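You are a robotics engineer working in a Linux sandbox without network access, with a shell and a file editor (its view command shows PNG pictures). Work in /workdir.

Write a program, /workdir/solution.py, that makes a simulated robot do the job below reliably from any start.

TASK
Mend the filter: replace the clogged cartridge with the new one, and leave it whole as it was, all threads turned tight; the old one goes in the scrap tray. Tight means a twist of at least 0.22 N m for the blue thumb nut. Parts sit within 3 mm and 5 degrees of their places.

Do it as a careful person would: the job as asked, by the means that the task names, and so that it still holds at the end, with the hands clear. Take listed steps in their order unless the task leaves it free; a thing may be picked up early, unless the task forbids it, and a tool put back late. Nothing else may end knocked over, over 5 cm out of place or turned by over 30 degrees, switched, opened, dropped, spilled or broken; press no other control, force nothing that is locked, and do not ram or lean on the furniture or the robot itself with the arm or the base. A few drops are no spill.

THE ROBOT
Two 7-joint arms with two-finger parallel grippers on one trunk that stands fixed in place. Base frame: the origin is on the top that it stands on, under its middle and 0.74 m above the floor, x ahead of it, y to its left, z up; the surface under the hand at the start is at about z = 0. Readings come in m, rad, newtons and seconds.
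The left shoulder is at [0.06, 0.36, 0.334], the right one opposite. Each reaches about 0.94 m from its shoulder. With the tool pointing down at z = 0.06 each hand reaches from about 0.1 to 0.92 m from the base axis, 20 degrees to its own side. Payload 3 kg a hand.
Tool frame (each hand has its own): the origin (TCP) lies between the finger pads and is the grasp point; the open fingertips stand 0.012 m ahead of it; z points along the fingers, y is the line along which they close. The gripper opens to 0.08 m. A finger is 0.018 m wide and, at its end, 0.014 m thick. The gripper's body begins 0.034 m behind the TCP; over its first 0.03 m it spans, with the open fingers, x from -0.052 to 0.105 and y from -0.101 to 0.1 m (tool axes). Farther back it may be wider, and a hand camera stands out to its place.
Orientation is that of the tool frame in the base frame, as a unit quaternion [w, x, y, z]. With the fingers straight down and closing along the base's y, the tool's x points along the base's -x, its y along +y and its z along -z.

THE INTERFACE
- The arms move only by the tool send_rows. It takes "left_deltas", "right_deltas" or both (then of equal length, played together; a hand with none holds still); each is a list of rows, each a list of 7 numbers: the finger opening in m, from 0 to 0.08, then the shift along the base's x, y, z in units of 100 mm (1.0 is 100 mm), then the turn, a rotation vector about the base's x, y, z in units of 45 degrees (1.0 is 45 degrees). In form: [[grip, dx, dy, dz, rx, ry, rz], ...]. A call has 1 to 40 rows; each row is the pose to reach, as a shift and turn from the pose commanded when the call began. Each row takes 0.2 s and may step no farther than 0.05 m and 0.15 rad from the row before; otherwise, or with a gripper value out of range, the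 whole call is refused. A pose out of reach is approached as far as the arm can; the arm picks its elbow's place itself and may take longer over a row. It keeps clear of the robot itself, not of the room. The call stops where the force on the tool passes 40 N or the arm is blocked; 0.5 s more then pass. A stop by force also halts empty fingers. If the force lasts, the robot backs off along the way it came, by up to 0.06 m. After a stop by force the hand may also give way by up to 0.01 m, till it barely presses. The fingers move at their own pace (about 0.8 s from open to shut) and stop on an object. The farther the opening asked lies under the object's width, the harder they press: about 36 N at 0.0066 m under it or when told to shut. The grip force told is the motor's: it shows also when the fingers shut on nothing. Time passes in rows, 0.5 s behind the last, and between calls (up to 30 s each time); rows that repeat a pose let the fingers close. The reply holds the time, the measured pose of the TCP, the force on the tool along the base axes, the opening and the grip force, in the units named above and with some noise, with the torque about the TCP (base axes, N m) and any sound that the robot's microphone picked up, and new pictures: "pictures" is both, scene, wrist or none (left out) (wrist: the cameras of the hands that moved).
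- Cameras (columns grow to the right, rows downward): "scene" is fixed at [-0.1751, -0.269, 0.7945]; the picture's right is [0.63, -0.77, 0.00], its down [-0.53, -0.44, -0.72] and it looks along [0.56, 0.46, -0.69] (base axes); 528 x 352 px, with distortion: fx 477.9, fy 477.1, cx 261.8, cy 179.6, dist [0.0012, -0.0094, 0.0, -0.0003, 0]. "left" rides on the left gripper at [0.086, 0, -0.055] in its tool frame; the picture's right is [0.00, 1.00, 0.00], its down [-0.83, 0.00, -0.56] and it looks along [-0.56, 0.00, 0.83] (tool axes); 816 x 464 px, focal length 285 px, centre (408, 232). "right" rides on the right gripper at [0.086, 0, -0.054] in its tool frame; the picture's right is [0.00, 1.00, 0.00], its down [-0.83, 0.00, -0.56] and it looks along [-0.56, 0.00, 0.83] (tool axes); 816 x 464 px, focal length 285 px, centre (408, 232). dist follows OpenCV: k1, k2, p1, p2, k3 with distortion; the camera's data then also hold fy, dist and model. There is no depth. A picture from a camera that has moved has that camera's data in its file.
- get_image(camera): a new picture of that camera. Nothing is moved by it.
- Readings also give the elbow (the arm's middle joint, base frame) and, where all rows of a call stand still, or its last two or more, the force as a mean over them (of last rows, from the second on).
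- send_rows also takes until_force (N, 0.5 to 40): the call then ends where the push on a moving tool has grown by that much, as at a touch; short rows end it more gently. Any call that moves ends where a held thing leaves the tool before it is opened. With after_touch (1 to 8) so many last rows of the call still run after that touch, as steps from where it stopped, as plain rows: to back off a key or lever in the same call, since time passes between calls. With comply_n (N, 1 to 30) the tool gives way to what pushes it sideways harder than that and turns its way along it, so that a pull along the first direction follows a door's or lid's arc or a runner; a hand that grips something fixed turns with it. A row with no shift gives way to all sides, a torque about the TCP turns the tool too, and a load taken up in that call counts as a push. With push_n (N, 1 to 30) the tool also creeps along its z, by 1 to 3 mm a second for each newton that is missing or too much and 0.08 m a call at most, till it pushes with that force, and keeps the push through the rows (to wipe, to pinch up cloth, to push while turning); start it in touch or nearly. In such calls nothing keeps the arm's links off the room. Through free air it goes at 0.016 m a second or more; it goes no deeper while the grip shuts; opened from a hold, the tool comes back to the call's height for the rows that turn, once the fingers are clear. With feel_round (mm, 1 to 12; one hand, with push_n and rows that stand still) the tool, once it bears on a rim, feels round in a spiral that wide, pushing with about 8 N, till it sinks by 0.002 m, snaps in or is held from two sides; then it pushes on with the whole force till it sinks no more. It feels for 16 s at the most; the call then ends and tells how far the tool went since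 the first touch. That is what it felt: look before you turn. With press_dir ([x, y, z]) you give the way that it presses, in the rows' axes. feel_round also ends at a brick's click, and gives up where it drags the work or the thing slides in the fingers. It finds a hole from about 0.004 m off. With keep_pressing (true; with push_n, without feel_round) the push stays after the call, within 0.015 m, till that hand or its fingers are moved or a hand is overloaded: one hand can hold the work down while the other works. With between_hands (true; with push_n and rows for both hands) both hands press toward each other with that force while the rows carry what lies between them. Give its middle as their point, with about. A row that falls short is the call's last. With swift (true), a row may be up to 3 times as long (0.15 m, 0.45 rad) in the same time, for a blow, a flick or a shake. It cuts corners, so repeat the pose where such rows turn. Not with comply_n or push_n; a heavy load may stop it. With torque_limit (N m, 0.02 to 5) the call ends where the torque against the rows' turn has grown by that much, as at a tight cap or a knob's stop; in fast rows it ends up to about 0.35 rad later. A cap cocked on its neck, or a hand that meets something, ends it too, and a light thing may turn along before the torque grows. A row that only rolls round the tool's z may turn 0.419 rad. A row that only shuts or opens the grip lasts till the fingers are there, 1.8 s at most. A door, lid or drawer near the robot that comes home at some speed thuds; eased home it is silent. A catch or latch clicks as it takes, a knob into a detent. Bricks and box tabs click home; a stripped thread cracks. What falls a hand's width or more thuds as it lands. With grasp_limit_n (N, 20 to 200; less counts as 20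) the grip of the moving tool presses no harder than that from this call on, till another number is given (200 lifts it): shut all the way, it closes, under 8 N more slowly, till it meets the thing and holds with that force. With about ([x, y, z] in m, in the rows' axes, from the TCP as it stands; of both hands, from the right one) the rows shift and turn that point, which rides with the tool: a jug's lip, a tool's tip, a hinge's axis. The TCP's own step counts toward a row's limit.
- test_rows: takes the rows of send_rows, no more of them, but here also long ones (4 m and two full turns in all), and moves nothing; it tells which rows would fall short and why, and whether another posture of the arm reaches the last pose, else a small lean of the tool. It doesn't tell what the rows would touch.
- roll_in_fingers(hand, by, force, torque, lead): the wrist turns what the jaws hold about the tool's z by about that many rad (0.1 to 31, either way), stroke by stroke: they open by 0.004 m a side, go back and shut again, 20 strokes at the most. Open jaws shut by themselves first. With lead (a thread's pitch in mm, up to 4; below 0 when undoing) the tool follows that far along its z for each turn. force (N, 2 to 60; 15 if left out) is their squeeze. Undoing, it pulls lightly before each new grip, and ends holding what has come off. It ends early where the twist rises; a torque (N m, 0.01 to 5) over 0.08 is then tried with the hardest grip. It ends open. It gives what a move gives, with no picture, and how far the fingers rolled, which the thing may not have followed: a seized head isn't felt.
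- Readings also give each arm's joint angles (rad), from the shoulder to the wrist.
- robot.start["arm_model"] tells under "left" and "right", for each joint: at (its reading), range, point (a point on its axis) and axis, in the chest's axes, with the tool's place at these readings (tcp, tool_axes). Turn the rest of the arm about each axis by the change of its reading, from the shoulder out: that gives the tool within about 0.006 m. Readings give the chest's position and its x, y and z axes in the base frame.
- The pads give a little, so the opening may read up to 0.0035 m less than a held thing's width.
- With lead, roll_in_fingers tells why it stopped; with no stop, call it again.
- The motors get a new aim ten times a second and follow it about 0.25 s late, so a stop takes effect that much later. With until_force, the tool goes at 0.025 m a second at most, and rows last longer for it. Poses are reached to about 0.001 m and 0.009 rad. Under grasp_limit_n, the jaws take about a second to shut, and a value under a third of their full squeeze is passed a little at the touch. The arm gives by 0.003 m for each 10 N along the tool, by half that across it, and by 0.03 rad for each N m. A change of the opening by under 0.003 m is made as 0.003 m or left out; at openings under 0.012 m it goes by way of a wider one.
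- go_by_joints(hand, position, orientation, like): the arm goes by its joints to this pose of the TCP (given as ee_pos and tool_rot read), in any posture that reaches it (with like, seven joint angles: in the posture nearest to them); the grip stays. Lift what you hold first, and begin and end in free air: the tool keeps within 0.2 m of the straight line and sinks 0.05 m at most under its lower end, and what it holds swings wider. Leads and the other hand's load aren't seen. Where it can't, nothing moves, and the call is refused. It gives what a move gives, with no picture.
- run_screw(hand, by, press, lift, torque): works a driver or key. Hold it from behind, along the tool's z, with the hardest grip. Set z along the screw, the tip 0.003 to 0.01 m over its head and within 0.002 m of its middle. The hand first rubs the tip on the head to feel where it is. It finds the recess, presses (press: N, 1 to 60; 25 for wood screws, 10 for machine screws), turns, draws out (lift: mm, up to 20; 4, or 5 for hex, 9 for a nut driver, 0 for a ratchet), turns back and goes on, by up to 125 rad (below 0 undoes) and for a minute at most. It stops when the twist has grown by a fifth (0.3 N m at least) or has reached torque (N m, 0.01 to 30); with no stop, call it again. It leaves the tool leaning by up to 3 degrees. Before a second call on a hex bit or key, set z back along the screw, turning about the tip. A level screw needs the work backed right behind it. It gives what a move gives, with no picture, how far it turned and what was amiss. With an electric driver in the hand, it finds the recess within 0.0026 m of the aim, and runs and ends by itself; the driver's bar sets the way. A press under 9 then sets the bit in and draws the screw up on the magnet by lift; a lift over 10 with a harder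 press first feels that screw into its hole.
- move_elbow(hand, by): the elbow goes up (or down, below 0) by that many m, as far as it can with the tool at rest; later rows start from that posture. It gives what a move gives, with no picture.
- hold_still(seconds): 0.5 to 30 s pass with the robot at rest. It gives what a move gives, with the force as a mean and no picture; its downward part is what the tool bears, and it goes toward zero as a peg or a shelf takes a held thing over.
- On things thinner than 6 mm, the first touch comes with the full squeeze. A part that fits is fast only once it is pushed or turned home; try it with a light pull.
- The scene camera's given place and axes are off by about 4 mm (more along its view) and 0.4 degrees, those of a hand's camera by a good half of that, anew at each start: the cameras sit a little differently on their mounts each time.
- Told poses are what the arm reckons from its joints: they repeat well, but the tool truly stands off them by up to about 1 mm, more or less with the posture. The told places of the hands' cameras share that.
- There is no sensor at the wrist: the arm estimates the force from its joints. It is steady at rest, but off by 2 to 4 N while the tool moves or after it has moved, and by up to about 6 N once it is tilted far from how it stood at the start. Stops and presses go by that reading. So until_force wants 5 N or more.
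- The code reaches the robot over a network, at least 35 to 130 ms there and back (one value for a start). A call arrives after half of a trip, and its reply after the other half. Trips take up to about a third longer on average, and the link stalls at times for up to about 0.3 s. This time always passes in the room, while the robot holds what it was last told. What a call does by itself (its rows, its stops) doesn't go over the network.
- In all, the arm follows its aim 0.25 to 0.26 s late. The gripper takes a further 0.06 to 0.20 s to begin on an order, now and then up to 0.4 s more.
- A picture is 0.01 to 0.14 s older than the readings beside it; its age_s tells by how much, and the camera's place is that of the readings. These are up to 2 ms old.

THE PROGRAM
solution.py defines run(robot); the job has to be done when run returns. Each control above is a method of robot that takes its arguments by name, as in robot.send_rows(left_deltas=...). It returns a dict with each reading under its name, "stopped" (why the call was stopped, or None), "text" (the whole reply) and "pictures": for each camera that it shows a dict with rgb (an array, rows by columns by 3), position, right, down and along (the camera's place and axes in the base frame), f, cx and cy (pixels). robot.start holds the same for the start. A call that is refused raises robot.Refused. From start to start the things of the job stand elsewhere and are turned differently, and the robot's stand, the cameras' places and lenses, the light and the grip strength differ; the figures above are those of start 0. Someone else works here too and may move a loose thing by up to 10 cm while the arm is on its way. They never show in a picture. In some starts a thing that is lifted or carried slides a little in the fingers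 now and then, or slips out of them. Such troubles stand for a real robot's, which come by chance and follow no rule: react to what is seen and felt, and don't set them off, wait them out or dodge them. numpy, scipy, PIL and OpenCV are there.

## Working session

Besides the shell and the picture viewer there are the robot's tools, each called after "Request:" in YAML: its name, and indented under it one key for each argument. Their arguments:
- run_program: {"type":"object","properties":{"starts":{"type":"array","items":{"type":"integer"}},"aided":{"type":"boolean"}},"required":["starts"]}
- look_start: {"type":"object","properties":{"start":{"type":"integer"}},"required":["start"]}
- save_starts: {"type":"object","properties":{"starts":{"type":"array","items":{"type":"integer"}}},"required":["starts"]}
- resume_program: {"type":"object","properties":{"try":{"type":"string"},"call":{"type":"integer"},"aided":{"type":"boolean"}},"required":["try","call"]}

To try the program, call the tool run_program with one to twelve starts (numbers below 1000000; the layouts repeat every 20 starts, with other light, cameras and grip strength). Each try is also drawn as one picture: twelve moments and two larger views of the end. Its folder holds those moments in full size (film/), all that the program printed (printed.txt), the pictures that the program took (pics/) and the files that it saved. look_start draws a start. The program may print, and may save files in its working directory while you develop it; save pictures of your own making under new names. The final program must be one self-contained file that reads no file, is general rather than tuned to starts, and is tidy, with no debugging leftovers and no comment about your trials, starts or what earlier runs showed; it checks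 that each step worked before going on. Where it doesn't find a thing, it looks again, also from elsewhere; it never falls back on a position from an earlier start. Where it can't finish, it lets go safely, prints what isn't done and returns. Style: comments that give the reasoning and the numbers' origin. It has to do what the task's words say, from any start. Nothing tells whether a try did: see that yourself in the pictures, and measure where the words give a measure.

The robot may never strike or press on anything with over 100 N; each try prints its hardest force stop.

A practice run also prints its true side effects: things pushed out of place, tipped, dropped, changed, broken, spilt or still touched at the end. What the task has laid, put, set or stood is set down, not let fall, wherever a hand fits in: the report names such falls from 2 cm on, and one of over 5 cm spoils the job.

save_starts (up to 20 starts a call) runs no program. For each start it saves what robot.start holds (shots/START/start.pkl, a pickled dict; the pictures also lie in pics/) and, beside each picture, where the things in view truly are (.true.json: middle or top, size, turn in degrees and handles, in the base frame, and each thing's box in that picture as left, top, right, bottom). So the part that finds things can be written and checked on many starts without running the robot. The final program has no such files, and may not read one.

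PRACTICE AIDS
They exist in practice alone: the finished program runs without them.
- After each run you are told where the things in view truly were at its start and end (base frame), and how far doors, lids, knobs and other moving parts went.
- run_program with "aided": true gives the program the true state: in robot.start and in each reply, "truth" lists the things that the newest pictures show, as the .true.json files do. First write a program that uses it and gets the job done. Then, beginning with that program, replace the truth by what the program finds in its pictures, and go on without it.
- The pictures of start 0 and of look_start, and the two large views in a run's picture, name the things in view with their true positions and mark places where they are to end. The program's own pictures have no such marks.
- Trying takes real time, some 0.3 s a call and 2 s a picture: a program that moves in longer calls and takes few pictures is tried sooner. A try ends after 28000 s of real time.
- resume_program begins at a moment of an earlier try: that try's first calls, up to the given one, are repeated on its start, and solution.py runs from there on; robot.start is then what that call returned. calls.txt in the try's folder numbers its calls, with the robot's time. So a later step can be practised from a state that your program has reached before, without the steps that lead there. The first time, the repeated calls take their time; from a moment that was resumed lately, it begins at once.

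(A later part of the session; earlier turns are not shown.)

Request:
run_program:
  starts: [60,61,62,63,65,67,69,70,73,76,78,79]
  aided: true

```text
start 60: the program ran to its end; ended at 276 s after 161 calls; force stops 0; side effects: wf clogged was dropped, not set down; picture: runs/021_start60/film.png
truly, at the start (base frame, m): filter head middle [0.294, 0.206, 0.092], turned -81.0 degrees; new cartridge middle [0.319, -0.058, 0.048], turned 34.0 degrees; pressure plate middle [0.294, 0.206, 0.143], turned -81.0 degrees; filter dome middle [0.294, 0.206, 0.108], turned -81.0 degrees; blue thumb nut middle [0.294, 0.206, 0.164], turned -81.0 degrees; clogged cartridge middle [0.294, 0.206, 0.098], turned -81.0 degrees; scrap tray top [0.321, 0.455, 0.013], turned 90.0 degrees; filter leaflet middle [0.59, 0.04, 0.133], turned -90.0 degrees; scrap tray middle [0.321, 0.455, 0.024], turned -90.0 degrees
truly, at the end (base frame, m): filter head middle [0.294, 0.206, 0.092], turned -81.0 degrees; new cartridge middle [0.319, -0.058, 0.048], turned 34.0 degrees; pressure plate middle [0.225, -0.033, 0.015], turned -96.0 degrees; filter dome middle [0.369, 0.05, 0.058], turned -81.0 degrees; blue thumb nut middle [0.224, 0.075, 0.017], turned -77.0 degrees; clogged cartridge middle [0.37, 0.349, 0.029], turned -170.0 degrees; scrap tray top [0.321, 0.455, 0.013], turned 90.0 degrees; filter board middle [0.321, 0.23, 0.005], turned -90.0 degrees; scrap tray middle [0.321, 0.455, 0.024], turned -90.0 degrees; folded orange t-shirt middle [0.301, 0.89, 0.031], turned -89.0 degrees; folded orange t-shirt middle [0.311, 0.894, 0.01], turned -91.0 degrees; black peg middle [0.557, 0.84, 0.008], turned -82.0 degrees; teal peg middle [0.557, 0.905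, 0.008], turned -96.0 degrees
#136 DROP clogged cartridge from [0.28, 0.22, 0.27] -> [0.37, 0.349, 0.029] tilt 90
#136 Setback: x.
#159 The clogged cartridge cannot be gripped.
#161 Not done: fitting the new cartridge, fitting the pressure plate, fitting the dome, fitting the thumb nut, scrapping the clogged cartridge
t=276 real=406 calls=161

start 61: the program ran to its end; ended at 670 s after 405 calls; force stops 0; side effects: none; picture: runs/021_start61/film.png
truly, at the start (base frame, m): filter head middle [0.399, 0.076, 0.092], turned -120.0 degrees; new cartridge middle [0.354, -0.197, 0.048], turned -169.0 degrees; pressure plate middle [0.399, 0.076, 0.143], turned -120.0 degrees; filter dome middle [0.399, 0.076, 0.108], turned -120.0 degrees; blue thumb nut middle [0.399, 0.076, 0.164], turned -120.0 degrees; clogged cartridge middle [0.399, 0.076, 0.098], turned -120.0 degrees; scrap tray top [0.357, 0.28, 0.013], turned 92.0 degrees; filter leaflet middle [0.64, -0.159, 0.133], turned -88.0 degrees; filter board middle [0.366, 0.055, 0.005], turned -88.0 degrees; scrap tray middle [0.357, 0.28, 0.024], turned -88.0 degrees
truly, at the end (base frame, m): filter head middle [0.399, 0.077, 0.092], turned -119.0 degrees; new cartridge middle [0.399, 0.077, 0.098], turned -123.0 degrees; pressure plate middle [0.399, 0.076, 0.143], turned -108.0 degrees; filter dome middle [0.4, 0.077, 0.107], turned -56.0 degrees; blue thumb nut middle [0.399, 0.077, 0.164], turned -135.0 degrees; clogged cartridge middle [0.355, 0.28, 0.052], turned -119.0 degrees; scrap tray top [0.357, 0.28, 0.013], turned 92.0 degrees; scrap tray middle [0.357, 0.28, 0.024], turned -88.0 degrees; folded orange t-shirt middle [0.351, 0.74, 0.031], turned -89.0 degrees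; folded orange t-shirt middle [0.361, 0.744, 0.01], turned -91.0 degrees; filter board middle [0.367, 0.055, 0.005], turned -88.0 degrees; orange t-shirt middle [0.104, 0.784, 0.036], its own corners (two of the hem, then the upper outer ends) [[0.025, 0.78, 0.005], [0.097, 0.788, 0.005], [0.153, 0.686, 0.005], [0.049, 0.861, 0.005]], the middle of its top edge [0.188, 0.761, 0.009], 20% lying open; black peg middle [0.607, 0.69, 0.008], turned -82.0 degrees; teal peg middle [0.607, 0.755, 0.008], turned -96.0 degrees; white wash basket middle [0.101, 0.775, 0.04], turned -90.0 degrees; peg tin middle [0.606, 0.85, 0.028], turned 90.0 degrees
#73 DROP thumb nut from [0.27, 0.08, 0.2] -> [0.274, 0.075, 0.017] tilt 0
#73 Setback: x.
#102 DROP dome from [0.41, -0.09, 0.28] -> [0.409, -0.087, 0.058] tilt 0
#102 Setback: x.
#221 DROP dome from [0.4, 0.08, 0.28] -> [0.512, -0.059, 0.037] tilt 88
#221 Setback: x.
#396 The thumb nut is tight, at about 0.68 N m.
#405 The filter is mended, and the clogged cartridge is in the tray.
t=670 real=901 calls=405

start 62: the program ran to its end; ended at 550 s after 325 calls; force stops 0; side effects: none; picture: runs/021_start62/film.png
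truly, at the start (base frame, m): filter head middle [0.333, -0.076, 0.092], turned -103.0 degrees; new cartridge middle [0.354, -0.244, 0.048], turned -145.0 degrees; pressure plate middle [0.333, -0.076, 0.143], turned -103.0 degrees; filter dome middle [0.333, -0.076, 0.108], turned -103.0 degrees; blue thumb nut middle [0.333, -0.076, 0.164], turned -103.0 degrees; clogged cartridge middle [0.333, -0.076, 0.098], turned -103.0 degrees; scrap tray top [0.356, 0.22, 0.013], turned 93.0 degrees; filter leaflet middle [0.638, -0.308, 0.133], turned -90.0 degrees; scrap tray middle [0.356, 0.22, 0.024], turned -87.0 degrees; filter board middle [0.367, -0.004, 0.005], turned -87.0 degrees
truly, at the end (base frame, m): filter head middle [0.333, -0.076, 0.092], turned -103.0 degrees; new cartridge middle [0.333, -0.076, 0.098], turned -142.0 degrees; pressure plate middle [0.334, -0.075, 0.143], turned -106.0 degrees; filter dome middle [0.334, -0.075, 0.107], turned -103.0 degrees; blue thumb nut middle [0.333, -0.076, 0.164], turned -129.0 degrees; clogged cartridge middle [0.354, 0.219, 0.052], turned -103.0 degrees; scrap tray top [0.356, 0.221, 0.013], turned 93.0 degrees; scrap tray middle [0.356, 0.221, 0.024], turned -87.0 degrees; folded orange t-shirt middle [0.351, 0.64, 0.031], turned -89.0 degrees; folded orange t-shirt middle [0.361, 0.644, 0.01], turned -91.0 degrees; filter board middle [0.367, -0.004, 0.005], turned -87.0 degrees; orange t-shirt middle [0.104, 0.684, 0.036], its own corners (two of the hem, then the upper outer ends) [[0.025, 0.68, 0.005], [0.097, 0.688, 0.005], [0.153, 0.586, 0.005], [0.049, 0.761, 0.005]], the middle of its top edge [0.188, 0.661, 0.009], 20% lying open; peg tin middle [0.606, 0.75, 0.028], turned 90.0 degrees; white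 wash basket middle [0.101, 0.675, 0.04], turned -90.0 degrees; teal peg middle [0.607, 0.655, 0.008], turned -96.0 degrees; black peg middle [0.607, 0.59, 0.008], turned -82.0 degrees
#73 DROP thumb nut from [0.45, -0.12, 0.09] -> [0.446, -0.115, 0.017] tilt 0
#73 Setback: x.
#125 DROP pressure plate from [0.27, 0.08, 0.12] -> [0.267, 0.075, 0.015] tilt 0
#125 Setback: x.
#182 DROP new cartridge from [0.34, -0.08, 0.2] -> [0.333, -0.076, 0.098] tilt 0
#182 Setback: x.
#316 The thumb nut is tight, at about 0.60 N m.
#325 The filter is mended, and the clogged cartridge is in the tray.
t=550 real=736 calls=325

start 63: the program ran to its end; ended at 270 s after 168 calls; force stops 0; side effects: wf clogged was dropped, not set down; picture: runs/021_start63/film.png
truly, at the start (base frame, m): filter head middle [0.406, 0.194, 0.092], turned -79.0 degrees; new cartridge middle [0.413, -0.06, 0.048], turned -137.0 degrees; pressure plate middle [0.406, 0.194, 0.143], turned -79.0 degrees; filter dome middle [0.406, 0.194, 0.108], turned -79.0 degrees; blue thumb nut middle [0.406, 0.194, 0.164], turned -79.0 degrees; clogged cartridge middle [0.406, 0.194, 0.098], turned -79.0 degrees; scrap tray top [0.368, 0.396, 0.013], turned 87.0 degrees; scrap tray middle [0.368, 0.396, 0.024], turned -93.0 degrees; filter leaflet middle [0.634, -0.134, 0.133], turned -94.0 degrees; filter board middle [0.358, 0.171, 0.005], turned -93.0 degrees
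truly, at the end (base frame, m): filter head middle [0.406, 0.194, 0.092], turned -79.0 degrees; new cartridge middle [0.413, -0.06, 0.048], turned -137.0 degrees; pressure plate middle [0.293, 0.068, 0.015], turned -78.0 degrees; filter dome middle [0.413, 0.049, 0.058], turned -79.0 degrees; blue thumb nut middle [0.309, 0.17, 0.017], turned -47.0 degrees; clogged cartridge middle [0.015, 0.704, 0.021], turned 118.0 degrees; scrap tray top [0.368, 0.396, 0.013], turned 87.0 degrees; scrap tray middle [0.368, 0.396, 0.024], turned -93.0 degrees; filter board middle [0.358, 0.172, 0.005], turned -93.0 degrees; folded orange t-shirt middle [0.351, 0.84, 0.031], turned -89.0 degrees; folded orange t-shirt middle [0.361, 0.844, 0.01], turned -91.0 degrees; black peg middle [0.607, 0.79, 0.008], turned -82.0 degrees; orange t-shirt middle [0.104, 0.884, 0.036], its own corners (two of the hem, then the upper outer ends) [[0.025, 0.88, 0.005], [0.097, 0.888, 0.005], [0.153, 0.786, 0.005], [0.049, 0.961, 0.005]], the middle of its top edge [0.188, 0.861, 0.009], 20% lying open; teal peg middle [0.607, 0.855, 0.008], turned -96.0 degrees; white wash basket middle [0.101, 0.875, 0.04], turned -90.0 degrees
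#73 DROP thumb nut from [0.3, 0.17, 0.2] -> [0.309, 0.17, 0.017] tilt 0
#73 Setback: x.
#143 DROP clogged cartridge from [0.34, 0.19, 0.27] -> [0.015, 0.704, 0.021] tilt 90
#143 Setback: x.
#166 The clogged cartridge cannot be gripped.
#168 Not done: fitting the new cartridge, fitting the pressure plate, fitting the dome, fitting the thumb nut, scrapping the clogged cartridge
t=270 real=412 calls=168

start 65: the program ran to its end; ended at 576 s after 374 calls; force stops 0; side effects: none; picture: runs/021_start65/film.png
truly, at the start (base frame, m): filter head middle [0.373, 0.018, 0.092], turned -142.0 degrees; new cartridge middle [0.436, -0.273, 0.048], turned 25.0 degrees; pressure plate middle [0.373, 0.018, 0.143], turned -142.0 degrees; filter dome middle [0.373, 0.018, 0.108], turned -142.0 degrees; blue thumb nut middle [0.373, 0.018, 0.164], turned -142.0 degrees; clogged cartridge middle [0.373, 0.018, 0.098], turned -142.0 degrees; scrap tray top [0.371, 0.201, 0.013], turned 89.0 degrees; scrap tray middle [0.371, 0.201, 0.024], turned -91.0 degrees; filter board middle [0.365, -0.024, 0.005], turned -91.0 degrees; filter leaflet middle [0.634, -0.275, 0.133], turned -92.0 degrees
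truly, at the end (base frame, m): filter head middle [0.374, 0.019, 0.092], turned -142.0 degrees; new cartridge middle [0.374, 0.019, 0.098], turned -38.0 degrees; pressure plate middle [0.374, 0.019, 0.143], turned -146.0 degrees; filter dome middle [0.374, 0.019, 0.107], turned -144.0 degrees; blue thumb nut middle [0.374, 0.019, 0.164], turned 178.0 degrees; clogged cartridge middle [0.369, 0.2, 0.052], turned -139.0 degrees; scrap tray top [0.371, 0.202, 0.013], turned 89.0 degrees; scrap tray middle [0.371, 0.202, 0.024], turned -91.0 degrees; folded orange t-shirt middle [0.351, 0.64, 0.031], turned -89.0 degrees; folded orange t-shirt middle [0.361, 0.644, 0.01], turned -91.0 degrees; filter board middle [0.366, -0.023, 0.005], turned -91.0 degrees; peg tin middle [0.606, 0.75, 0.028], turned 90.0 degrees; white wash basket middle [0.101, 0.675, 0.04], turned -90.0 degrees; teal peg middle [0.607, 0.655, 0.008], turned -96.0 degrees; black peg middle [0.607, 0.59, 0.008], turned -82.0 degrees
#73 DROP thumb nut from [0.34, -0.13, 0.2] -> [0.351, -0.113, 0.017] tilt 0
#73 Setback: x.
#97 Setback: the fingers are empty.
#125 DROP dome from [0.43, -0.14, 0.17] -> [0.432, -0.145, 0.058] tilt 0
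#125 Setback: x.
#157 DROP pressure plate from [0.27, -0.1, 0.2] -> [0.27, -0.115, 0.015] tilt 0
#157 Setback: x.
#202 Setback: the new cartridge is no longer where it was.
#365 The thumb nut is tight, at about 0.58 N m.
#374 The filter is mended, and the clogged cartridge is in the tray.
t=576 real=779 calls=374

start 67: the program ran to its end; ended at 1202 s after 649 calls; force stops 0; side effects: wf clogged was dropped, not set down; picture: runs/021_start67/film.png
truly, at the start (base frame, m): filter head middle [0.344, 0.009, 0.092], turned -41.0 degrees; new cartridge middle [0.347, -0.294, 0.048], turned 115.0 degrees; pressure plate middle [0.344, 0.009, 0.143], turned -41.0 degrees; filter dome middle [0.344, 0.009, 0.108], turned -41.0 degrees; blue thumb nut middle [0.344, 0.009, 0.164], turned -41.0 degrees; clogged cartridge middle [0.344, 0.009, 0.098], turned -41.0 degrees; scrap tray top [0.371, 0.205, 0.013], turned 90.0 degrees; scrap tray middle [0.371, 0.205, 0.024], turned -90.0 degrees; filter board middle [0.371, -0.02, 0.005], turned -90.0 degrees; filter leaflet middle [0.645, -0.205, 0.133], turned -89.0 degrees
truly, at the end (base frame, m): filter head middle [0.344, 0.009, 0.092], turned -41.0 degrees; new cartridge middle [0.347, -0.294, 0.048], turned 115.0 degrees; pressure plate middle [0.358, -0.139, 0.015], turned 34.0 degrees; filter dome middle [0.577, 0.047, 0.044], turned -5.0 degrees; blue thumb nut middle [0.275, -0.079, 0.017], turned -8.0 degrees; clogged cartridge middle [0.524, 0.065, 0.021], turned -3.0 degrees; scrap tray top [0.371, 0.205, 0.013], turned 90.0 degrees; scrap tray middle [0.371, 0.205, 0.024], turned -90.0 degrees; folded orange t-shirt middle [0.351, 0.64, 0.031], turned -89.0 degrees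; folded orange t-shirt middle [0.361, 0.644, 0.01], turned -91.0 degrees; filter board middle [0.371, -0.02, 0.005], turned -90.0 degrees; peg tin middle [0.606, 0.75, 0.028], turned 90.0 degrees; teal peg middle [0.607, 0.655, 0.008], turned -96.0 degrees; black peg middle [0.607, 0.59, 0.008], turned -82.0 degrees
#94 DROP dome from [0.43, 0.06, 0.28] -> [0.568, 0.045, 0.054] tilt 142
#94 Setback: x.
#280 DROP clogged cartridge from [0.43, -0.1, 0.23] -> [0.467, -0.214, 0.03] tilt 90
#280 Setback: x.
#482 DROP clogged cartridge from [0.35, 0.0, 0.27] -> [0.524, 0.065, 0.021] tilt 90
#482 Setback: x.
#647 The clogged cartridge cannot be gripped.
#649 Not done: fitting the new cartridge, fitting the pressure plate, fitting the dome, fitting the thumb nut, scrapping the clogged cartridge
t=1202 real=1165 calls=649

start 69: the program ran to its end; ended at 312 s after 188 calls; force stops 0; side effects: wf clogged was dropped, not set down; picture: runs/021_start69/film.png
truly, at the start (base frame, m): filter head middle [0.32, 0.072, 0.092], turned -78.0 degrees; new cartridge middle [0.39, -0.228, 0.048], turned -117.0 degrees; pressure plate middle [0.32, 0.072, 0.143], turned -78.0 degrees; filter dome middle [0.32, 0.072, 0.108], turned -78.0 degrees; blue thumb nut middle [0.32, 0.072, 0.164], turned -78.0 degrees; clogged cartridge middle [0.32, 0.072, 0.098], turned -78.0 degrees; scrap tray top [0.362, 0.285, 0.013], turned 93.0 degrees; filter leaflet middle [0.636, -0.18, 0.133], turned -90.0 degrees; scrap tray middle [0.362, 0.285, 0.024], turned -87.0 degrees; filter board middle [0.373, 0.06, 0.005], turned -87.0 degrees
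truly, at the end (base frame, m): filter head middle [0.32, 0.072, 0.092], turned -78.0 degrees; new cartridge middle [0.39, -0.227, 0.048], turned -117.0 degrees; pressure plate middle [0.39, -0.071, 0.015], turned 27.0 degrees; filter dome middle [0.45, 0.16, 0.058], turned -63.0 degrees; blue thumb nut middle [0.283, -0.089, 0.017], turned -68.0 degrees; clogged cartridge middle [0.323, 0.197, 0.03], turned -91.0 degrees; scrap tray top [0.362, 0.285, 0.013], turned 93.0 degrees; scrap tray middle [0.362, 0.285, 0.024], turned -87.0 degrees; folded orange t-shirt middle [0.351, 0.74, 0.031], turned -89.0 degrees; folded orange t-shirt middle [0.361, 0.744, 0.01], turned -91.0 degrees; filter board middle [0.373, 0.06, 0.005], turned -87.0 degrees; orange t-shirt middle [0.104, 0.784, 0.036], its own corners (two of the hem, then the upper outer ends) [[0.025, 0.78, 0.005], [0.097, 0.788, 0.005], [0.153, 0.686, 0.005], [0.049, 0.861, 0.005]], the middle of its top edge [0.188, 0.761, 0.009], 20% lying open; black peg middle [0.607, 0.69, 0.008], turned -82.0 degrees; teal peg middle [0.607, 0.755, 0.008], turned -96.0 degrees; white wash basket middle [0.101, 0.775, 0.04], turned -90.0 degrees; peg tin middle [0.606, 0.85, 0.028], turned 90.0 degrees
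#96 DROP dome from [0.45, 0.16, 0.2] -> [0.45, 0.16, 0.058] tilt 0
#96 Setback: x.
#147 DROP clogged cartridge from [0.34, 0.18, 0.27] -> [0.323, 0.197, 0.03] tilt 90
#147 Setback: x.
#163 Looking from where the hand got to: the arm fell short.
#165 Looking from where the hand got to: the arm fell short.
#167 Looking from where the hand got to: the arm fell short.
#186 The clogged cartridge cannot be gripped.
#188 Not done: fitting the new cartridge, fitting the pressure plate, fitting the dome, fitting the thumb nut, scrapping the clogged cartridge
t=312 real=429 calls=188

start 70: the program ran to its end; ended at 363 s after 213 calls; force stops 0; side effects: none; picture: runs/021_start70/film.png
truly, at the start (base frame, m): filter head middle [0.326, 0.05, 0.092], turned -92.0 degrees; new cartridge middle [0.341, -0.168, 0.048], turned 109.0 degrees; pressure plate middle [0.326, 0.05, 0.143], turned -92.0 degrees; filter dome middle [0.326, 0.05, 0.108], turned -92.0 degrees; blue thumb nut middle [0.326, 0.05, 0.164], turned -92.0 degrees; clogged cartridge middle [0.326, 0.05, 0.098], turned -92.0 degrees; scrap tray top [0.373, 0.266, 0.013], turned 90.0 degrees; scrap tray middle [0.373, 0.266, 0.024], turned -90.0 degrees; filter leaflet middle [0.633, -0.173, 0.133], turned -92.0 degrees; filter board middle [0.374, 0.041, 0.005], turned -90.0 degrees
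truly, at the end (base frame, m): filter head middle [0.325, 0.05, 0.092], turned -92.0 degrees; new cartridge middle [0.326, 0.05, 0.098], turned 139.0 degrees; pressure plate middle [0.543, 0.075, 0.006], turned -9.0 degrees; blue thumb nut middle [0.47, -0.043, 0.017], turned -121.0 degrees; clogged cartridge middle [0.37, 0.264, 0.052], turned -92.0 degrees; scrap tray top [0.373, 0.266, 0.013], turned 90.0 degrees; folded orange t-shirt middle [0.351, 0.74, 0.031], turned -89.0 degrees; folded orange t-shirt middle [0.361, 0.744, 0.01], turned -91.0 degrees; filter leaflet middle [0.633, -0.173, 0.133], turned -92.0 degrees; filter board middle [0.374, 0.041, 0.005], turned -90.0 degrees; scrap tray middle [0.373, 0.266, 0.024], turned -90.0 degrees; orange t-shirt middle [0.104, 0.784, 0.036], its own corners (two of the hem, then the upper outer ends) [[0.025, 0.78, 0.005], [0.097, 0.788, 0.005], [0.153, 0.686, 0.005], [0.049, 0.861, 0.005]], the middle of its top edge [0.188, 0.761, 0.009], 20% lying open; black peg middle [0.607, 0.69, 0.008], turned -82.0 degrees; teal peg middle [0.607, 0.755, 0.008], turned -96.0 degrees; white wash basket middle [0.101, 0.775, 0.04], turned -90.0 degrees; peg tin middle [0.606, 0.85, 0.028], turned 90.0 degrees
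#95 DROP dome from [0.29, -0.09, 0.27] -> [0.292, -0.099, 0.058] tilt 0
#95 Setback: x.
#192 DROP pressure plate from [0.33, 0.05, 0.2] -> [0.543, 0.075, 0.006] tilt 0
#192 Setback: x.
#211 The pressure plate cannot be gripped.
#213 Not done: fitting the pressure plate, fitting the dome, fitting the thumb nut
t=363 real=484 calls=213

start 73: the program ran to its end; ended at 616 s after 325 calls; force stops 0; side effects: wf clogged was dropped, not set down; picture: runs/021_start73/film.png
truly, at the start (base frame, m): filter head middle [0.334, -0.111, 0.092], turned -103.0 degrees; new cartridge middle [0.472, -0.257, 0.048], turned 12.0 degrees; pressure plate middle [0.334, -0.111, 0.143], turned -103.0 degrees; filter dome middle [0.334, -0.111, 0.108], turned -103.0 degrees; blue thumb nut middle [0.334, -0.111, 0.164], turned -103.0 degrees; clogged cartridge middle [0.334, -0.111, 0.098], turned -103.0 degrees; scrap tray top [0.351, 0.177, 0.013], turned 94.0 degrees; filter leaflet middle [0.64, -0.267, 0.133], turned -91.0 degrees; scrap tray middle [0.351, 0.177, 0.024], turned -86.0 degrees; filter board middle [0.367, -0.048, 0.005], turned -86.0 degrees
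truly, at the end (base frame, m): filter head middle [0.334, -0.112, 0.092], turned -103.0 degrees; new cartridge middle [0.472, -0.257, 0.048], turned 12.0 degrees; pressure plate middle [0.265, 0.03, 0.015], turned -118.0 degrees; filter dome middle [0.397, 0.037, 0.058], turned -102.0 degrees; blue thumb nut middle [0.385, -0.315, 0.017], turned -76.0 degrees; clogged cartridge middle [0.399, 0.109, 0.058], turned -178.0 degrees; scrap tray top [0.351, 0.176, 0.013], turned 94.0 degrees; folded orange t-shirt middle [0.351, 0.64, 0.031], turned -89.0 degrees; folded orange t-shirt middle [0.361, 0.644, 0.01], turned -91.0 degrees; scrap tray middle [0.351, 0.176, 0.024], turned -86.0 degrees; filter board middle [0.367, -0.048, 0.005], turned -86.0 degrees; orange t-shirt middle [0.104, 0.684, 0.036], its own corners (two of the hem, then the upper outer ends) [[0.025, 0.68, 0.005], [0.097, 0.688, 0.005], [0.153, 0.586, 0.005], [0.049, 0.761, 0.005]], the middle of its top edge [0.188, 0.661, 0.009], 20% lying open; peg tin middle [0.606, 0.75, 0.028], turned 90.0 degrees; white wash basket middle [0.101, 0.675, 0.04], turned -90.0 degrees; teal peg middle [0.607, 0.655, 0.008], turned -96.0 degrees; black peg middle [0.607, 0.59, 0.008], turned -82.0 degrees
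#71 DROP thumb nut from [0.38, -0.31, 0.2] -> [0.385, -0.315, 0.017] tilt 0
#71 Setback: x.
#143 DROP clogged cartridge from [0.35, 0.17, 0.16] -> [0.399, 0.109, 0.058] tilt 100
#143 Setback: x.
#323 The clogged cartridge cannot be found.
#325 Not done: fitting the new cartridge, fitting the pressure plate, fitting the dome, fitting the thumb nut, scrapping the clogged cartridge
t=616 real=672 calls=325

start 76: the program ran to its end; ended at 748 s after 476 calls; force stops 0; side effects: none; picture: runs/021_start76/film.png
truly, at the start (base frame, m): filter head middle [0.355, 0.144, 0.092], turned -118.0 degrees; new cartridge middle [0.287, -0.03, 0.048], turned 51.0 degrees; pressure plate middle [0.355, 0.144, 0.143], turned -118.0 degrees; filter dome middle [0.355, 0.144, 0.108], turned -118.0 degrees; blue thumb nut middle [0.355, 0.144, 0.164], turned -118.0 degrees; clogged cartridge middle [0.355, 0.144, 0.098], turned -118.0 degrees; scrap tray top [0.321, 0.405, 0.013], turned 90.0 degrees; filter leaflet middle [0.577, -0.081, 0.133], turned -91.0 degrees; scrap tray middle [0.321, 0.405, 0.024], turned -90.0 degrees; filter board middle [0.321, 0.18, 0.005], turned -90.0 degrees
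truly, at the end (base frame, m): filter head middle [0.355, 0.144, 0.092], turned -118.0 degrees; new cartridge middle [0.355, 0.144, 0.098], turned -54.0 degrees; pressure plate middle [0.356, 0.145, 0.143], turned -95.0 degrees; filter dome middle [0.356, 0.144, 0.107], turned -118.0 degrees; blue thumb nut middle [0.355, 0.144, 0.164], turned 165.0 degrees; clogged cartridge middle [0.321, 0.407, 0.034], turned -30.0 degrees; scrap tray top [0.321, 0.405, 0.013], turned 90.0 degrees; scrap tray middle [0.321, 0.405, 0.024], turned -90.0 degrees; filter board middle [0.321, 0.18, 0.005], turned -90.0 degrees; folded orange t-shirt middle [0.301, 0.84, 0.031], turned -89.0 degrees; folded orange t-shirt middle [0.311, 0.844, 0.01], turned -91.0 degrees; black peg middle [0.557, 0.79, 0.008], turned -82.0 degrees; teal peg middle [0.557, 0.855, 0.008], turned -96.0 degrees; peg tin middle [0.556, 0.95, 0.028], turned 90.0 degrees
#96 DROP dome from [0.24, 0.05, 0.2] -> [0.237, 0.049, 0.058] tilt 0
#96 Setback: x.
#126 DROP pressure plate from [0.36, -0.1, 0.2] -> [0.357, -0.076, 0.015] tilt 0
#126 Setback: x.
#156 Setback: the fingers are empty.
#189 DROP clogged cartridge from [0.31, 0.21, 0.27] -> [0.24, 0.171, 0.029] tilt 90
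#189 Setback: x.
#205 Looking from where the hand got to: the arm fell short.
#207 Looking from where the hand got to: the arm fell short.
#209 Looking from where the hand got to: the arm fell short.
#252 Setback: the hand met something on its way.
#467 The thumb nut is tight, at about 0.59 N m.
#476 The filter is mended, and the clogged cartridge is in the tray.
t=748 real=1040 calls=476

start 78: the program ran to its end; ended at 586 s after 342 calls; force stops 0; side effects: none; picture: runs/021_start78/film.png
truly, at the start (base frame, m): filter head middle [0.361, 0.082, 0.092], turned -113.0 degrees; new cartridge middle [0.342, -0.232, 0.048], turned 165.0 degrees; pressure plate middle [0.361, 0.082, 0.143], turned -113.0 degrees; filter dome middle [0.361, 0.082, 0.108], turned -113.0 degrees; blue thumb nut middle [0.361, 0.082, 0.164], turned -113.0 degrees; clogged cartridge middle [0.361, 0.082, 0.098], turned -113.0 degrees; scrap tray top [0.368, 0.283, 0.013], turned 88.0 degrees; scrap tray middle [0.368, 0.283, 0.024], turned -92.0 degrees; filter leaflet middle [0.635, -0.175, 0.133], turned -94.0 degrees; filter board middle [0.359, 0.058, 0.005], turned -92.0 degrees
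truly, at the end (base frame, m): filter head middle [0.361, 0.082, 0.092], turned -113.0 degrees; new cartridge middle [0.361, 0.081, 0.098], turned 165.0 degrees; pressure plate middle [0.361, 0.082, 0.143], turned -113.0 degrees; filter dome middle [0.361, 0.081, 0.107], turned -113.0 degrees; blue thumb nut middle [0.361, 0.082, 0.164], turned 33.0 degrees; clogged cartridge middle [0.37, 0.282, 0.052], turned -128.0 degrees; scrap tray top [0.368, 0.282, 0.013], turned 88.0 degrees; scrap tray middle [0.368, 0.282, 0.024], turned -92.0 degrees; folded orange t-shirt middle [0.351, 0.74, 0.031], turned -89.0 degrees; folded orange t-shirt middle [0.361, 0.744, 0.01], turned -91.0 degrees; filter board middle [0.359, 0.057, 0.005], turned -92.0 degrees; black peg middle [0.607, 0.69, 0.008], turned -82.0 degrees; teal peg middle [0.607, 0.755, 0.008], turned -96.0 degrees; white wash basket middle [0.101, 0.775, 0.04], turned -90.0 degrees; peg tin middle [0.606, 0.85, 0.028], turned 90.0 degrees
#72 DROP thumb nut from [0.31, 0.02, 0.2] -> [0.283, -0.011, 0.017] tilt 180
#72 Setback: x.
#164 DROP new cartridge from [0.36, 0.08, 0.22] -> [0.36, 0.082, 0.098] tilt 0
#164 Setback: x.
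#277 DROP thumb nut from [0.36, 0.08, 0.2] -> [0.361, 0.082, 0.171] tilt 0
#277 Setback: x.
#333 The thumb nut is tight, at about 0.62 N m.
#342 The filter is mended, and the clogged cartridge is in the tray.
t=586 real=804 calls=342

start 79: the program ran to its end; ended at 683 s after 404 calls; force stops 0; side effects: none; picture: runs/021_start79/film.png
truly, at the start (base frame, m): filter head middle [0.332, 0.005, 0.092], turned -109.0 degrees; new cartridge middle [0.444, -0.199, 0.048], turned 137.0 degrees; pressure plate middle [0.332, 0.005, 0.143], turned -109.0 degrees; filter dome middle [0.332, 0.005, 0.108], turned -109.0 degrees; blue thumb nut middle [0.332, 0.005, 0.164], turned -109.0 degrees; clogged cartridge middle [0.332, 0.005, 0.098], turned -109.0 degrees; scrap tray top [0.361, 0.28, 0.013], turned 91.0 degrees; filter leaflet middle [0.644, -0.184, 0.133], turned -91.0 degrees; scrap tray middle [0.361, 0.28, 0.024], turned -89.0 degrees; filter board middle [0.364, 0.055, 0.005], turned -89.0 degrees
truly, at the end (base frame, m): filter head middle [0.332, 0.005, 0.092], turned -109.0 degrees; new cartridge middle [0.332, 0.004, 0.098], turned 140.0 degrees; pressure plate middle [0.331, 0.004, 0.143], turned -173.0 degrees; filter dome middle [0.331, 0.004, 0.107], turned 157.0 degrees; blue thumb nut middle [0.332, 0.005, 0.164], turned -135.0 degrees; clogged cartridge middle [0.353, 0.305, 0.052], turned -123.0 degrees; scrap tray middle [0.355, 0.306, 0.024], turned -105.0 degrees; folded orange t-shirt middle [0.351, 0.74, 0.031], turned -89.0 degrees; folded orange t-shirt middle [0.361, 0.744, 0.01], turned -91.0 degrees; filter board middle [0.363, 0.055, 0.005], turned -89.0 degrees; orange t-shirt middle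 [0.104, 0.784, 0.036], its own corners (two of the hem, then the upper outer ends) [[0.025, 0.78, 0.005], [0.097, 0.788, 0.005], [0.153, 0.686, 0.005], [0.049, 0.861, 0.005]], the middle of its top edge [0.188, 0.761, 0.009], 20% lying open; black peg middle [0.607, 0.69, 0.008], turned -82.0 degrees; white wash basket middle [0.101, 0.775, 0.04], turned -90.0 degrees; teal peg middle [0.607, 0.755, 0.008], turned -96.0 degrees; peg tin middle [0.606, 0.85, 0.028], turned 90.0 degrees
#96 DROP dome from [0.4, 0.14, 0.21] -> [0.311, 0.119, 0.038] tilt 90
#96 Setback: x.
#125 DROP pressure plate from [0.31, -0.09, 0.2] -> [0.414, -0.171, 0.027] tilt 90
#125 Setback: x.
#209 DROP pressure plate from [0.41, -0.16, 0.21] -> [0.414, -0.162, 0.027] tilt 90
#209 Setback: x.
#395 The thumb nut is tight, at about 0.53 N m.
#404 The filter is mended, and the clogged cartridge is in the tray.
t=683 real=900 calls=404
```

```bash
cd /workdir && ls && ls dev && wc -l dev/p1.py dev/p2.py dev/p3.py && cat dev/mk.sh && cat dev/p1.py
```

```text
dev
pics
runs
shots
solution.py
start0
a.png
b.png
cal.pkl
common.py
core0.py
d1.py
d2.py
d3.py
d4.py
d5.py
d6.py
d7.py
e1.py
e2.py
e3.py
e4.py
e5.py
e6.py
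e7.py
e8.py
e9.py
h1.py
h2.py
h3.py
h4.py
h5.py
h6.py
h7.py
h8.py
h9.py
keep_020.py
lg.sh
lib0.py
lib1.py
m_left.png
m_right.png
m_scene.png
mk.sh
o1.py
o2.py
o3.py
p1.py
p2.py
p3.py
slides.py
t1.py
v1.py
v10.py
v11.py
v2.py
v3.py
v4.py
v5.py
v6.py
v7.py
v8.py
v9.py
vt.py
wrap.py
wrap2.py
x_a.py
x_drop.py
x_resume.py
  306 dev/p1.py
  391 dev/p2.py
  774 dev/p3.py
 1471 total
cat dev/p1.py dev/p2.py dev/p3.py dev/wrap2.py $@ > solution.py; python -c "import solution"
"""Mend the water filter: take it apart, swap the cartridge, build it up again and tighten the nut.

The right hand does the work. Every thing is found by fitting its outline to the edges in the
hand camera's pictures, and every step is checked by sight or by touch before the next begins.
Lengths are in m, angles in rad, places in the base frame.
"""
from collections import namedtuple
from contextlib import suppress
from copy import copy
from itertools import chain

import cv2
import numpy as np
from scipy.spatial.transform import Rotation

UP = np.array([0., 0., 1.])

# ---------------------------------------------------------------- the things
# Sizes were measured in calibrated pictures. Heights count from the table, where z = 0.
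BOARD_HALF, BOARD_TOP = (.135, .31), .009
TRAY_HALF, TRAY_FLOOR, TRAY_RIM = (.065, .065), .013, .039
BASE_HALF, BASE_TOP = (.055, .075), .0225          # the filter head's base plate
CUP = [(.035, BASE_TOP), (.035, .065)]             # its blue cup, as (radius, height)
ROD_RADIUS, ROD_TOP = .004, .174                   # its threaded rod

# seat: the height of the part's foot in the whole filter.
# depth: how far under its top the TCP holds it. The finger tips, 0.012 m ahead, stay off what is below.
# tilt: the tool's best tilt. The rod, 0.037 m proud of a cartridge, would keep an upright hand
#   from taking more than 7 mm of it between the pads.
# profile: its rims, as (radius, height over its foot).
# marks: circles on its end faces, as (radius, height, the way that the face looks).
# tint: the range of its ln(red / blue).
Part = namedtuple('Part', 'name radius height seat depth tilt profile marks tint')
CARTRIDGE = (.0205, .078, .059, .012, np.radians(37.5),
             tuple((.02075, height) for height in (0, .0035, .0745, .078)), ((.0077, .078, 1), (.0077, 0, -1)))
OLD = Part('clogged cartridge', *CARTRIDGE, (.25, 9))
NEW = Part('new cartridge', *CARTRIDGE, (-.35, .3))
PLATE = Part('pressure plate', .019, .012, .137, -.0015, 0, ((.0189, .0006), (.0189, .012)),
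             ((.0042, .012, 1), (.0042, 0, -1)), (.4, 9))
DOME = Part('dome', .029, .097, .059, .010, 0, ((.0292, 0), (.0292, .093), (.0254, .097)),
            ((.0047, .097, 1),), (-.6, .6))
NUT = Part('thumb nut', .018, .016, .156, .002, 0, ((.0174, .0052), (.0174, .016)),
           ((.0041, .016, 1), (.0041, 0, -1), (.0075, 0, -1)), (-9, -.2))
ONE_WAY = (DOME, NUT)    # the others are the same at both ends


def unit(v):
    return v / np.maximum(np.linalg.norm(v, axis=-1, keepdims=True), 1e-9)


def grid(*axes):
    """All combinations of the given values, one to a row."""
    return np.stack(np.meshgrid(*axes, indexing='ij'), -1).reshape(-1, len(axes))


def standing(part, xy, level):
    """A part's pose is its middle and its axis, which points to its top."""
    return np.r_[xy[:2], level + part.height / 2, UP]


def plan_axes(yaw):
    """The level axes of a thing that is turned by yaw."""
    c, s = np.cos(yaw), np.sin(yaw)
    return np.stack([c, s, 0 * c], -1), np.stack([-s, c, 0 * c], -1)


def within(xy, place, half, margin=0.):
    """Whether points lie inside the rectangle at place = (x, y, yaw), by the margin."""
    local = (xy[..., :2] - place[:2]) @ np.array(plan_axes(place[2]))[:, :2].T
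    return np.all(np.abs(local) < np.array(half) - margin, -1)


# ---------------------------------------------------------------- outlines
# An outline is (points, tangents, which points face the eye). Leading axes count guesses.
def turned_outline(profile, marks, foot, axis, eye, count):
    """The rims and the two contour lines of a convex body of revolution."""
    foot, axis = foot[..., None, :], axis[..., None, :]
    high = np.sum((eye - foot) * axis, -1, keepdims=True)
    side = eye - foot - high * axis
    far = np.linalg.norm(side, axis=-1, keepdims=True) + 1e-9
    front = side / far
    flank = np.cross(axis, front)
    pieces = []

    def circle(radius, height, n):
        angle = (np.arange(n)[:, None] + .5) * 2 * np.pi / n
        cos, sin = np.cos(angle), np.sin(angle)
        points = foot + height * axis + radius * (cos * front + sin * flank)
        return points, cos * flank - sin * front, far * cos - radius, high - height + 0 * cos

    corners = [(0, profile[0][1]), *profile, (0, profile[-1][1])]
    for below, rim, above in zip(corners, corners[1:], corners[2:]):
        points, tangents, out, up = circle(*rim, count)
        # An end that is seen within 11 degrees of edge-on would match any straight line, so it doesn't count.
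        faces = [rise * out - flare * up > .2 * abs(flare) * far for flare, rise in np.diff([below, rim, above], axis=0)]
        pieces.append((points, tangents, faces[0] | faces[1]))
        radius, length = rim[0], above[1] - rim[1]
        n = round(count * length / radius / 8) if above[0] == radius else 0
        heights = rim[1] + length * (np.arange(n)[:, None] + .5) / max(n, 1)
        cos = np.minimum(radius / far, 1)
        for sin in (np.sqrt(1 - cos ** 2), -np.sqrt(1 - cos ** 2)):
            points = foot + heights * axis + radius * (cos * front + sin * flank)
            pieces.append((points, axis + 0 * points, far + 0 * heights > radius))
    for radius, height, way in marks:
        points, tangents, _, up = circle(radius, height, count // 3)
        pieces.append((points, tangents, way * up > .2 * far))
    points, tangents, shown = (np.concatenate(column, -2) for column in zip(*pieces))
    return points, tangents, shown[..., 0]


def rectangle_outline(place, half, height, count):
    middle = (place * [1, 1, 0] + height * UP)[..., None, :]
    u, v = plan_axes(place[..., 2:])
    along = np.linspace(-.9, .9, count)[:, None]
    points = [middle + along * half[0] * u + side * half[1] * v for side in (-1, 1)]
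    points += [middle + side * half[0] * u + along * half[1] * v for side in (-1, 1)]
    points = np.concatenate(points, -2)
    tangents = np.repeat(np.concatenate([u, u, v, v], -2), count, -2)
    return points, tangents, np.ones(points.shape[:-1], bool)


def part_model(part):
    def model(pose, eye, count):
        axis = unit(pose[..., 3:])
        return turned_outline(part.profile, part.marks, pose[..., :3] - axis * part.height / 2, axis, eye, count)
    return model


def head_model(*parts):
    """The filter head at (x, y, yaw), with these parts seated on it."""
    def model(place, eye, count):
        foot = place * [1, 1, 0]
        axis = UP + 0 * foot
        pieces = [rectangle_outline(place, BASE_HALF, BASE_TOP, count // 2),
                  turned_outline(CUP, (), foot, axis, eye, count)]
        pieces += [turned_outline(p.profile, (), foot + p.seat * UP, axis, eye, count) for p in parts]
        points, tangents, shown = zip(*pieces)
        return np.concatenate(points, -2), np.concatenate(tangents, -2), np.concatenate(shown, -1)
    return model


def board_model(place, eye, count):
    return rectangle_outline(place, BOARD_HALF, BOARD_TOP, count)


def tray_model(place, eye, count):
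    return rectangle_outline(place, TRAY_HALF, TRAY_RIM, count // 2)


# ---------------------------------------------------------------- pictures
CAMERA_PLACE = np.array([.0856, 0, -.0546])                                   # in the tool frame
CAMERA_AXES = np.array([[0, -.8274, -.5617], [1, 0, 0], [0, -.5617, .8274]])    # right, down, along


class View:
    """A picture of the hand camera. mount corrects the camera's place and axes (6 numbers).

    The camera's told place stands off the told TCP by a shift of its own, of up to 1.5 mm.
    It is the TCP that has to meet the things, so the camera's place is reckoned from that.
    """

    def __init__(self, picture, tcp, opening, mount):
        self.picture, self.tcp = picture, tcp
        self.tool = np.column_stack([picture[key] for key in ('right', 'down', 'along')]) @ CAMERA_AXES.T
        self.centre = np.array([picture['cx'], picture['cy']]) - .5
        self.remount(mount)
        # Ratios of colours hardly change in the arm's shadow, so they count for more than
        # brightness. The 20 keeps the grain of dark pixels down.
        red, green, blue = np.moveaxis(np.log(picture['rgb'].astype(np.float32) + 20), 2, 0)
        self.tints = red - blue
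        tone = cv2.GaussianBlur(np.dstack([.2 * (red + green + blue), red - green, green - blue]), (0, 0), .9)
        self.slopes = cv2.Scharr(tone, -1, 1, 0) / 32, cv2.Scharr(tone, -1, 0, 1) / 32
        self.grain = float(np.median(np.linalg.norm(np.dstack(self.slopes), axis=2)))
        self.free = np.zeros(red.shape, np.uint8)
        self.free[2:-2, 2:-2] = 1
        # The fingers, as (distance from the pad's face, z) in the tool frame.
        finger = ((.0005, .013), (.016, .013), (.0005, -.012), (.04, -.04), (.012, -.04))
        for side in (-1, 1):
            corners = [(x, side * (opening / 2 + y), z) for x in (-.011, .011) for y, z in finger]
            self.hide(tcp + np.array(corners) @ self.tool.T)

    def remount(self, mount):
        self.eye = self.tcp + self.tool @ (CAMERA_PLACE + mount[:3])
        self.axes = self.tool @ CAMERA_AXES @ Rotation.from_rotvec(mount[3:]).as_matrix()

    def pixels(self, points):
        local = (points - self.eye) @ self.axes
        return local[..., :2] / np.maximum(local[..., 2:], .005) * self.picture['f'] + self.centre

    def cells(self, pixels):
        rows, columns = self.free.shape
        return (np.clip(pixels[..., 1] + .5, 0, rows - 1).astype(int),
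                np.clip(pixels[..., 0] + .5, 0, columns - 1).astype(int))

    def patch(self, points):
        """The pixels that the convex hull of these points covers."""
        mask = np.zeros_like(self.free)
        return cv2.fillConvexPoly(mask, cv2.convexHull(self.pixels(points).round().astype(np.int32)), 1) > 0

    def hide(self, points):
        self.free[self.patch(points)] = 0

    def tint(self, points):
        inside = self.tints[self.patch(points) & (self.free > 0)]
        return float(np.median(inside)) if inside.size else np.nan

    def trace(self, points, tangents):
        """An outline's pixels and its normals in the picture."""
        pixels = self.pixels(points)
        return pixels, unit(self.pixels(points + tangents * 1e-3) - pixels)[..., ::-1] * [1, -1]

    def directions(self, blur):
        """Each pixel's edge direction, as (cos, sin) of twice its angle; grain averages out to 0."""
        xx, yy, xy = (np.sum(self.slopes[i] * self.slopes[j], 2) for i, j in ((0, 0), (1, 1), (0, 1)))
        field = np.dstack([xx - yy, 2 * xy]) / (xx + yy + (3 * self.grain) ** 2)[..., None]
        return cv2.GaussianBlur(field, (0, 0), blur)

    def edges(self, pixels, normals, reach):
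        """How far along each normal the best edge lies, and how clear it is (0 to 1)."""
        offsets = np.arange(-reach - .5, reach + .51, .5)
        normals = normals[:, None]
        tangents = normals[..., ::-1] * [1, -1]
        dx = dy = 0
        for shift in (-1.5, 0, 1.5):
            at = (pixels[:, None] + offsets[:, None] * normals + shift * tangents).astype(np.float32)
            dx = dx + cv2.remap(self.slopes[0], at, None, cv2.INTER_LINEAR) / 3
            dy = dy + cv2.remap(self.slopes[1], at, None, cv2.INTER_LINEAR) / 3
        across, along = (np.linalg.norm(dx * d[..., :1] + dy * d[..., 1:], axis=2) for d in (normals, tangents))
        before, here, after = across[:, :-2], across[:, 1:-1], across[:, 2:]
        peak = (here >= before) & (here > after)
        # An edge that runs more than 27 degrees (1 in 2) off the outline is another thing's.
        clear = peak * np.maximum(here ** 2 - 4 * along[:, 1:-1] ** 2, 0) / (here ** 2 + (2 * self.grain) ** 2)
        exact = offsets[1:-1] + peak * .25 * (after - before) / np.maximum(2 * here - before - after, 1e-9)
        best = np.arange(len(pixels)), np.argmax(clear * np.sqrt(here) * np.exp(-(offsets[1:-1] / reach) ** 2), 1)
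        return exact[best], clear[best]


def scan(view, model, guesses, blur, keep, apart=.009):
    """The few guesses, unlike each other, whose outlines run best along the picture's edges."""
    field, scores = view.directions(blur), []
    for chunk in np.array_split(guesses, 1 + len(guesses) // 500):
        points, tangents, shown = model(chunk, view.eye, 16)
        pixels, normals = view.trace(points, tangents)
        cells = view.cells(pixels)
        seen, edge = shown & (view.free[cells] > 0), field[cells]
        nx, ny = normals[..., 0], normals[..., 1]
        match = edge[..., 0] * (nx * nx - ny * ny) + edge[..., 1] * 2 * nx * ny
        scores.append(np.sum(match * seen, 1) / np.maximum(seen.sum(1), .7 * shown.sum(1) + 1))
    scores, best = np.concatenate(scores), []
    while len(best) < keep and scores.max() > 0:
        best.append(guesses[scores.argmax()])
        scores[np.linalg.norm(guesses[:, :3] - best[-1][:3], axis=1) < apart] = 0
    return best


def refine(views, model, guess, spread, reaches=(5, 3, 2, 1.5), free_mount=False):
    """Pull an outline onto the nearest edges, by robust least squares.

    spread says how far each number of the guess may be off, reaches how many pixels each round
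    looks. With free_mount the last 6 numbers are the camera's mount. Returns the numbers and the
    fit's quality: the share of the outline that lies on a clear edge.
    """
    guess, spread = np.array(guess, float), np.array(spread, float)
    x, nudges = guess, np.diag(spread) / 100

    def outline(x, view):
        if free_mount:
            view.remount(x[-6:])
        return model(x[:-6] if free_mount else x, view.eye, 48)

    for reach in reaches:
        table, total = [], 0
        for view in views:
            moved = np.array([view.pixels(outline(x + nudge, view)[0]) for nudge in nudges])
            points, tangents, shown = outline(x, view)
            pixels, normals = view.trace(points, tangents)
            seen = shown & (view.free[view.cells(pixels)] > 0)
            total += shown.sum()
            if seen.any():
                slopes = np.sum((moved - pixels) * normals, 2).T * 100
                table.append(np.column_stack([slopes[seen], *view.edges(pixels[seen], normals[seen], reach)]))
        if not table:
            return x, 0.
        table = np.vstack(table)
        slopes, gaps, clear = table[:, :-2], table[:, -2], table[:, -1]
        step = np.zeros(len(x))
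        for tolerance in (reach, reach / 2, reach / 3, reach / 3, reach / 3):
            weighted = slopes.T * clear / (1 + ((gaps - slopes @ step) / tolerance) ** 2) ** 2
            step = np.linalg.solve(weighted @ slopes + np.eye(len(x)), weighted @ gaps + (guess - x) / spread)
        x = x + step * spread
    return x, float(clear @ np.exp(-(gaps - slopes @ step) ** 2 / 2) / max(len(gaps), .6 * total))


def best_fit(views, model, guesses, spread):
    fits = [refine(views, model, guess, spread) for guess in guesses]
    return max(fits, key=lambda fit: fit[1], default=(None, 0.))


def hull(part, pose, shrink=1.):
    """Points on a part's side and axis, 0.02 m apart at the most."""
    axis = unit(pose[3:])
    across = unit(np.cross(axis, UP if abs(axis[2]) < .9 else [1., 0, 0]))
    angle = np.arange(12)[:, None] * np.pi / 6
    ring = np.vstack([np.cos(angle) * across + np.sin(angle) * np.cross(axis, across), np.zeros(3)])
    along = np.linspace(-.5, .5, 2 + int(part.height / .02))[:, None, None] * part.height * axis
    return pose[:3] + shrink * (along + part.radius * ring).reshape(-1, 3)
```

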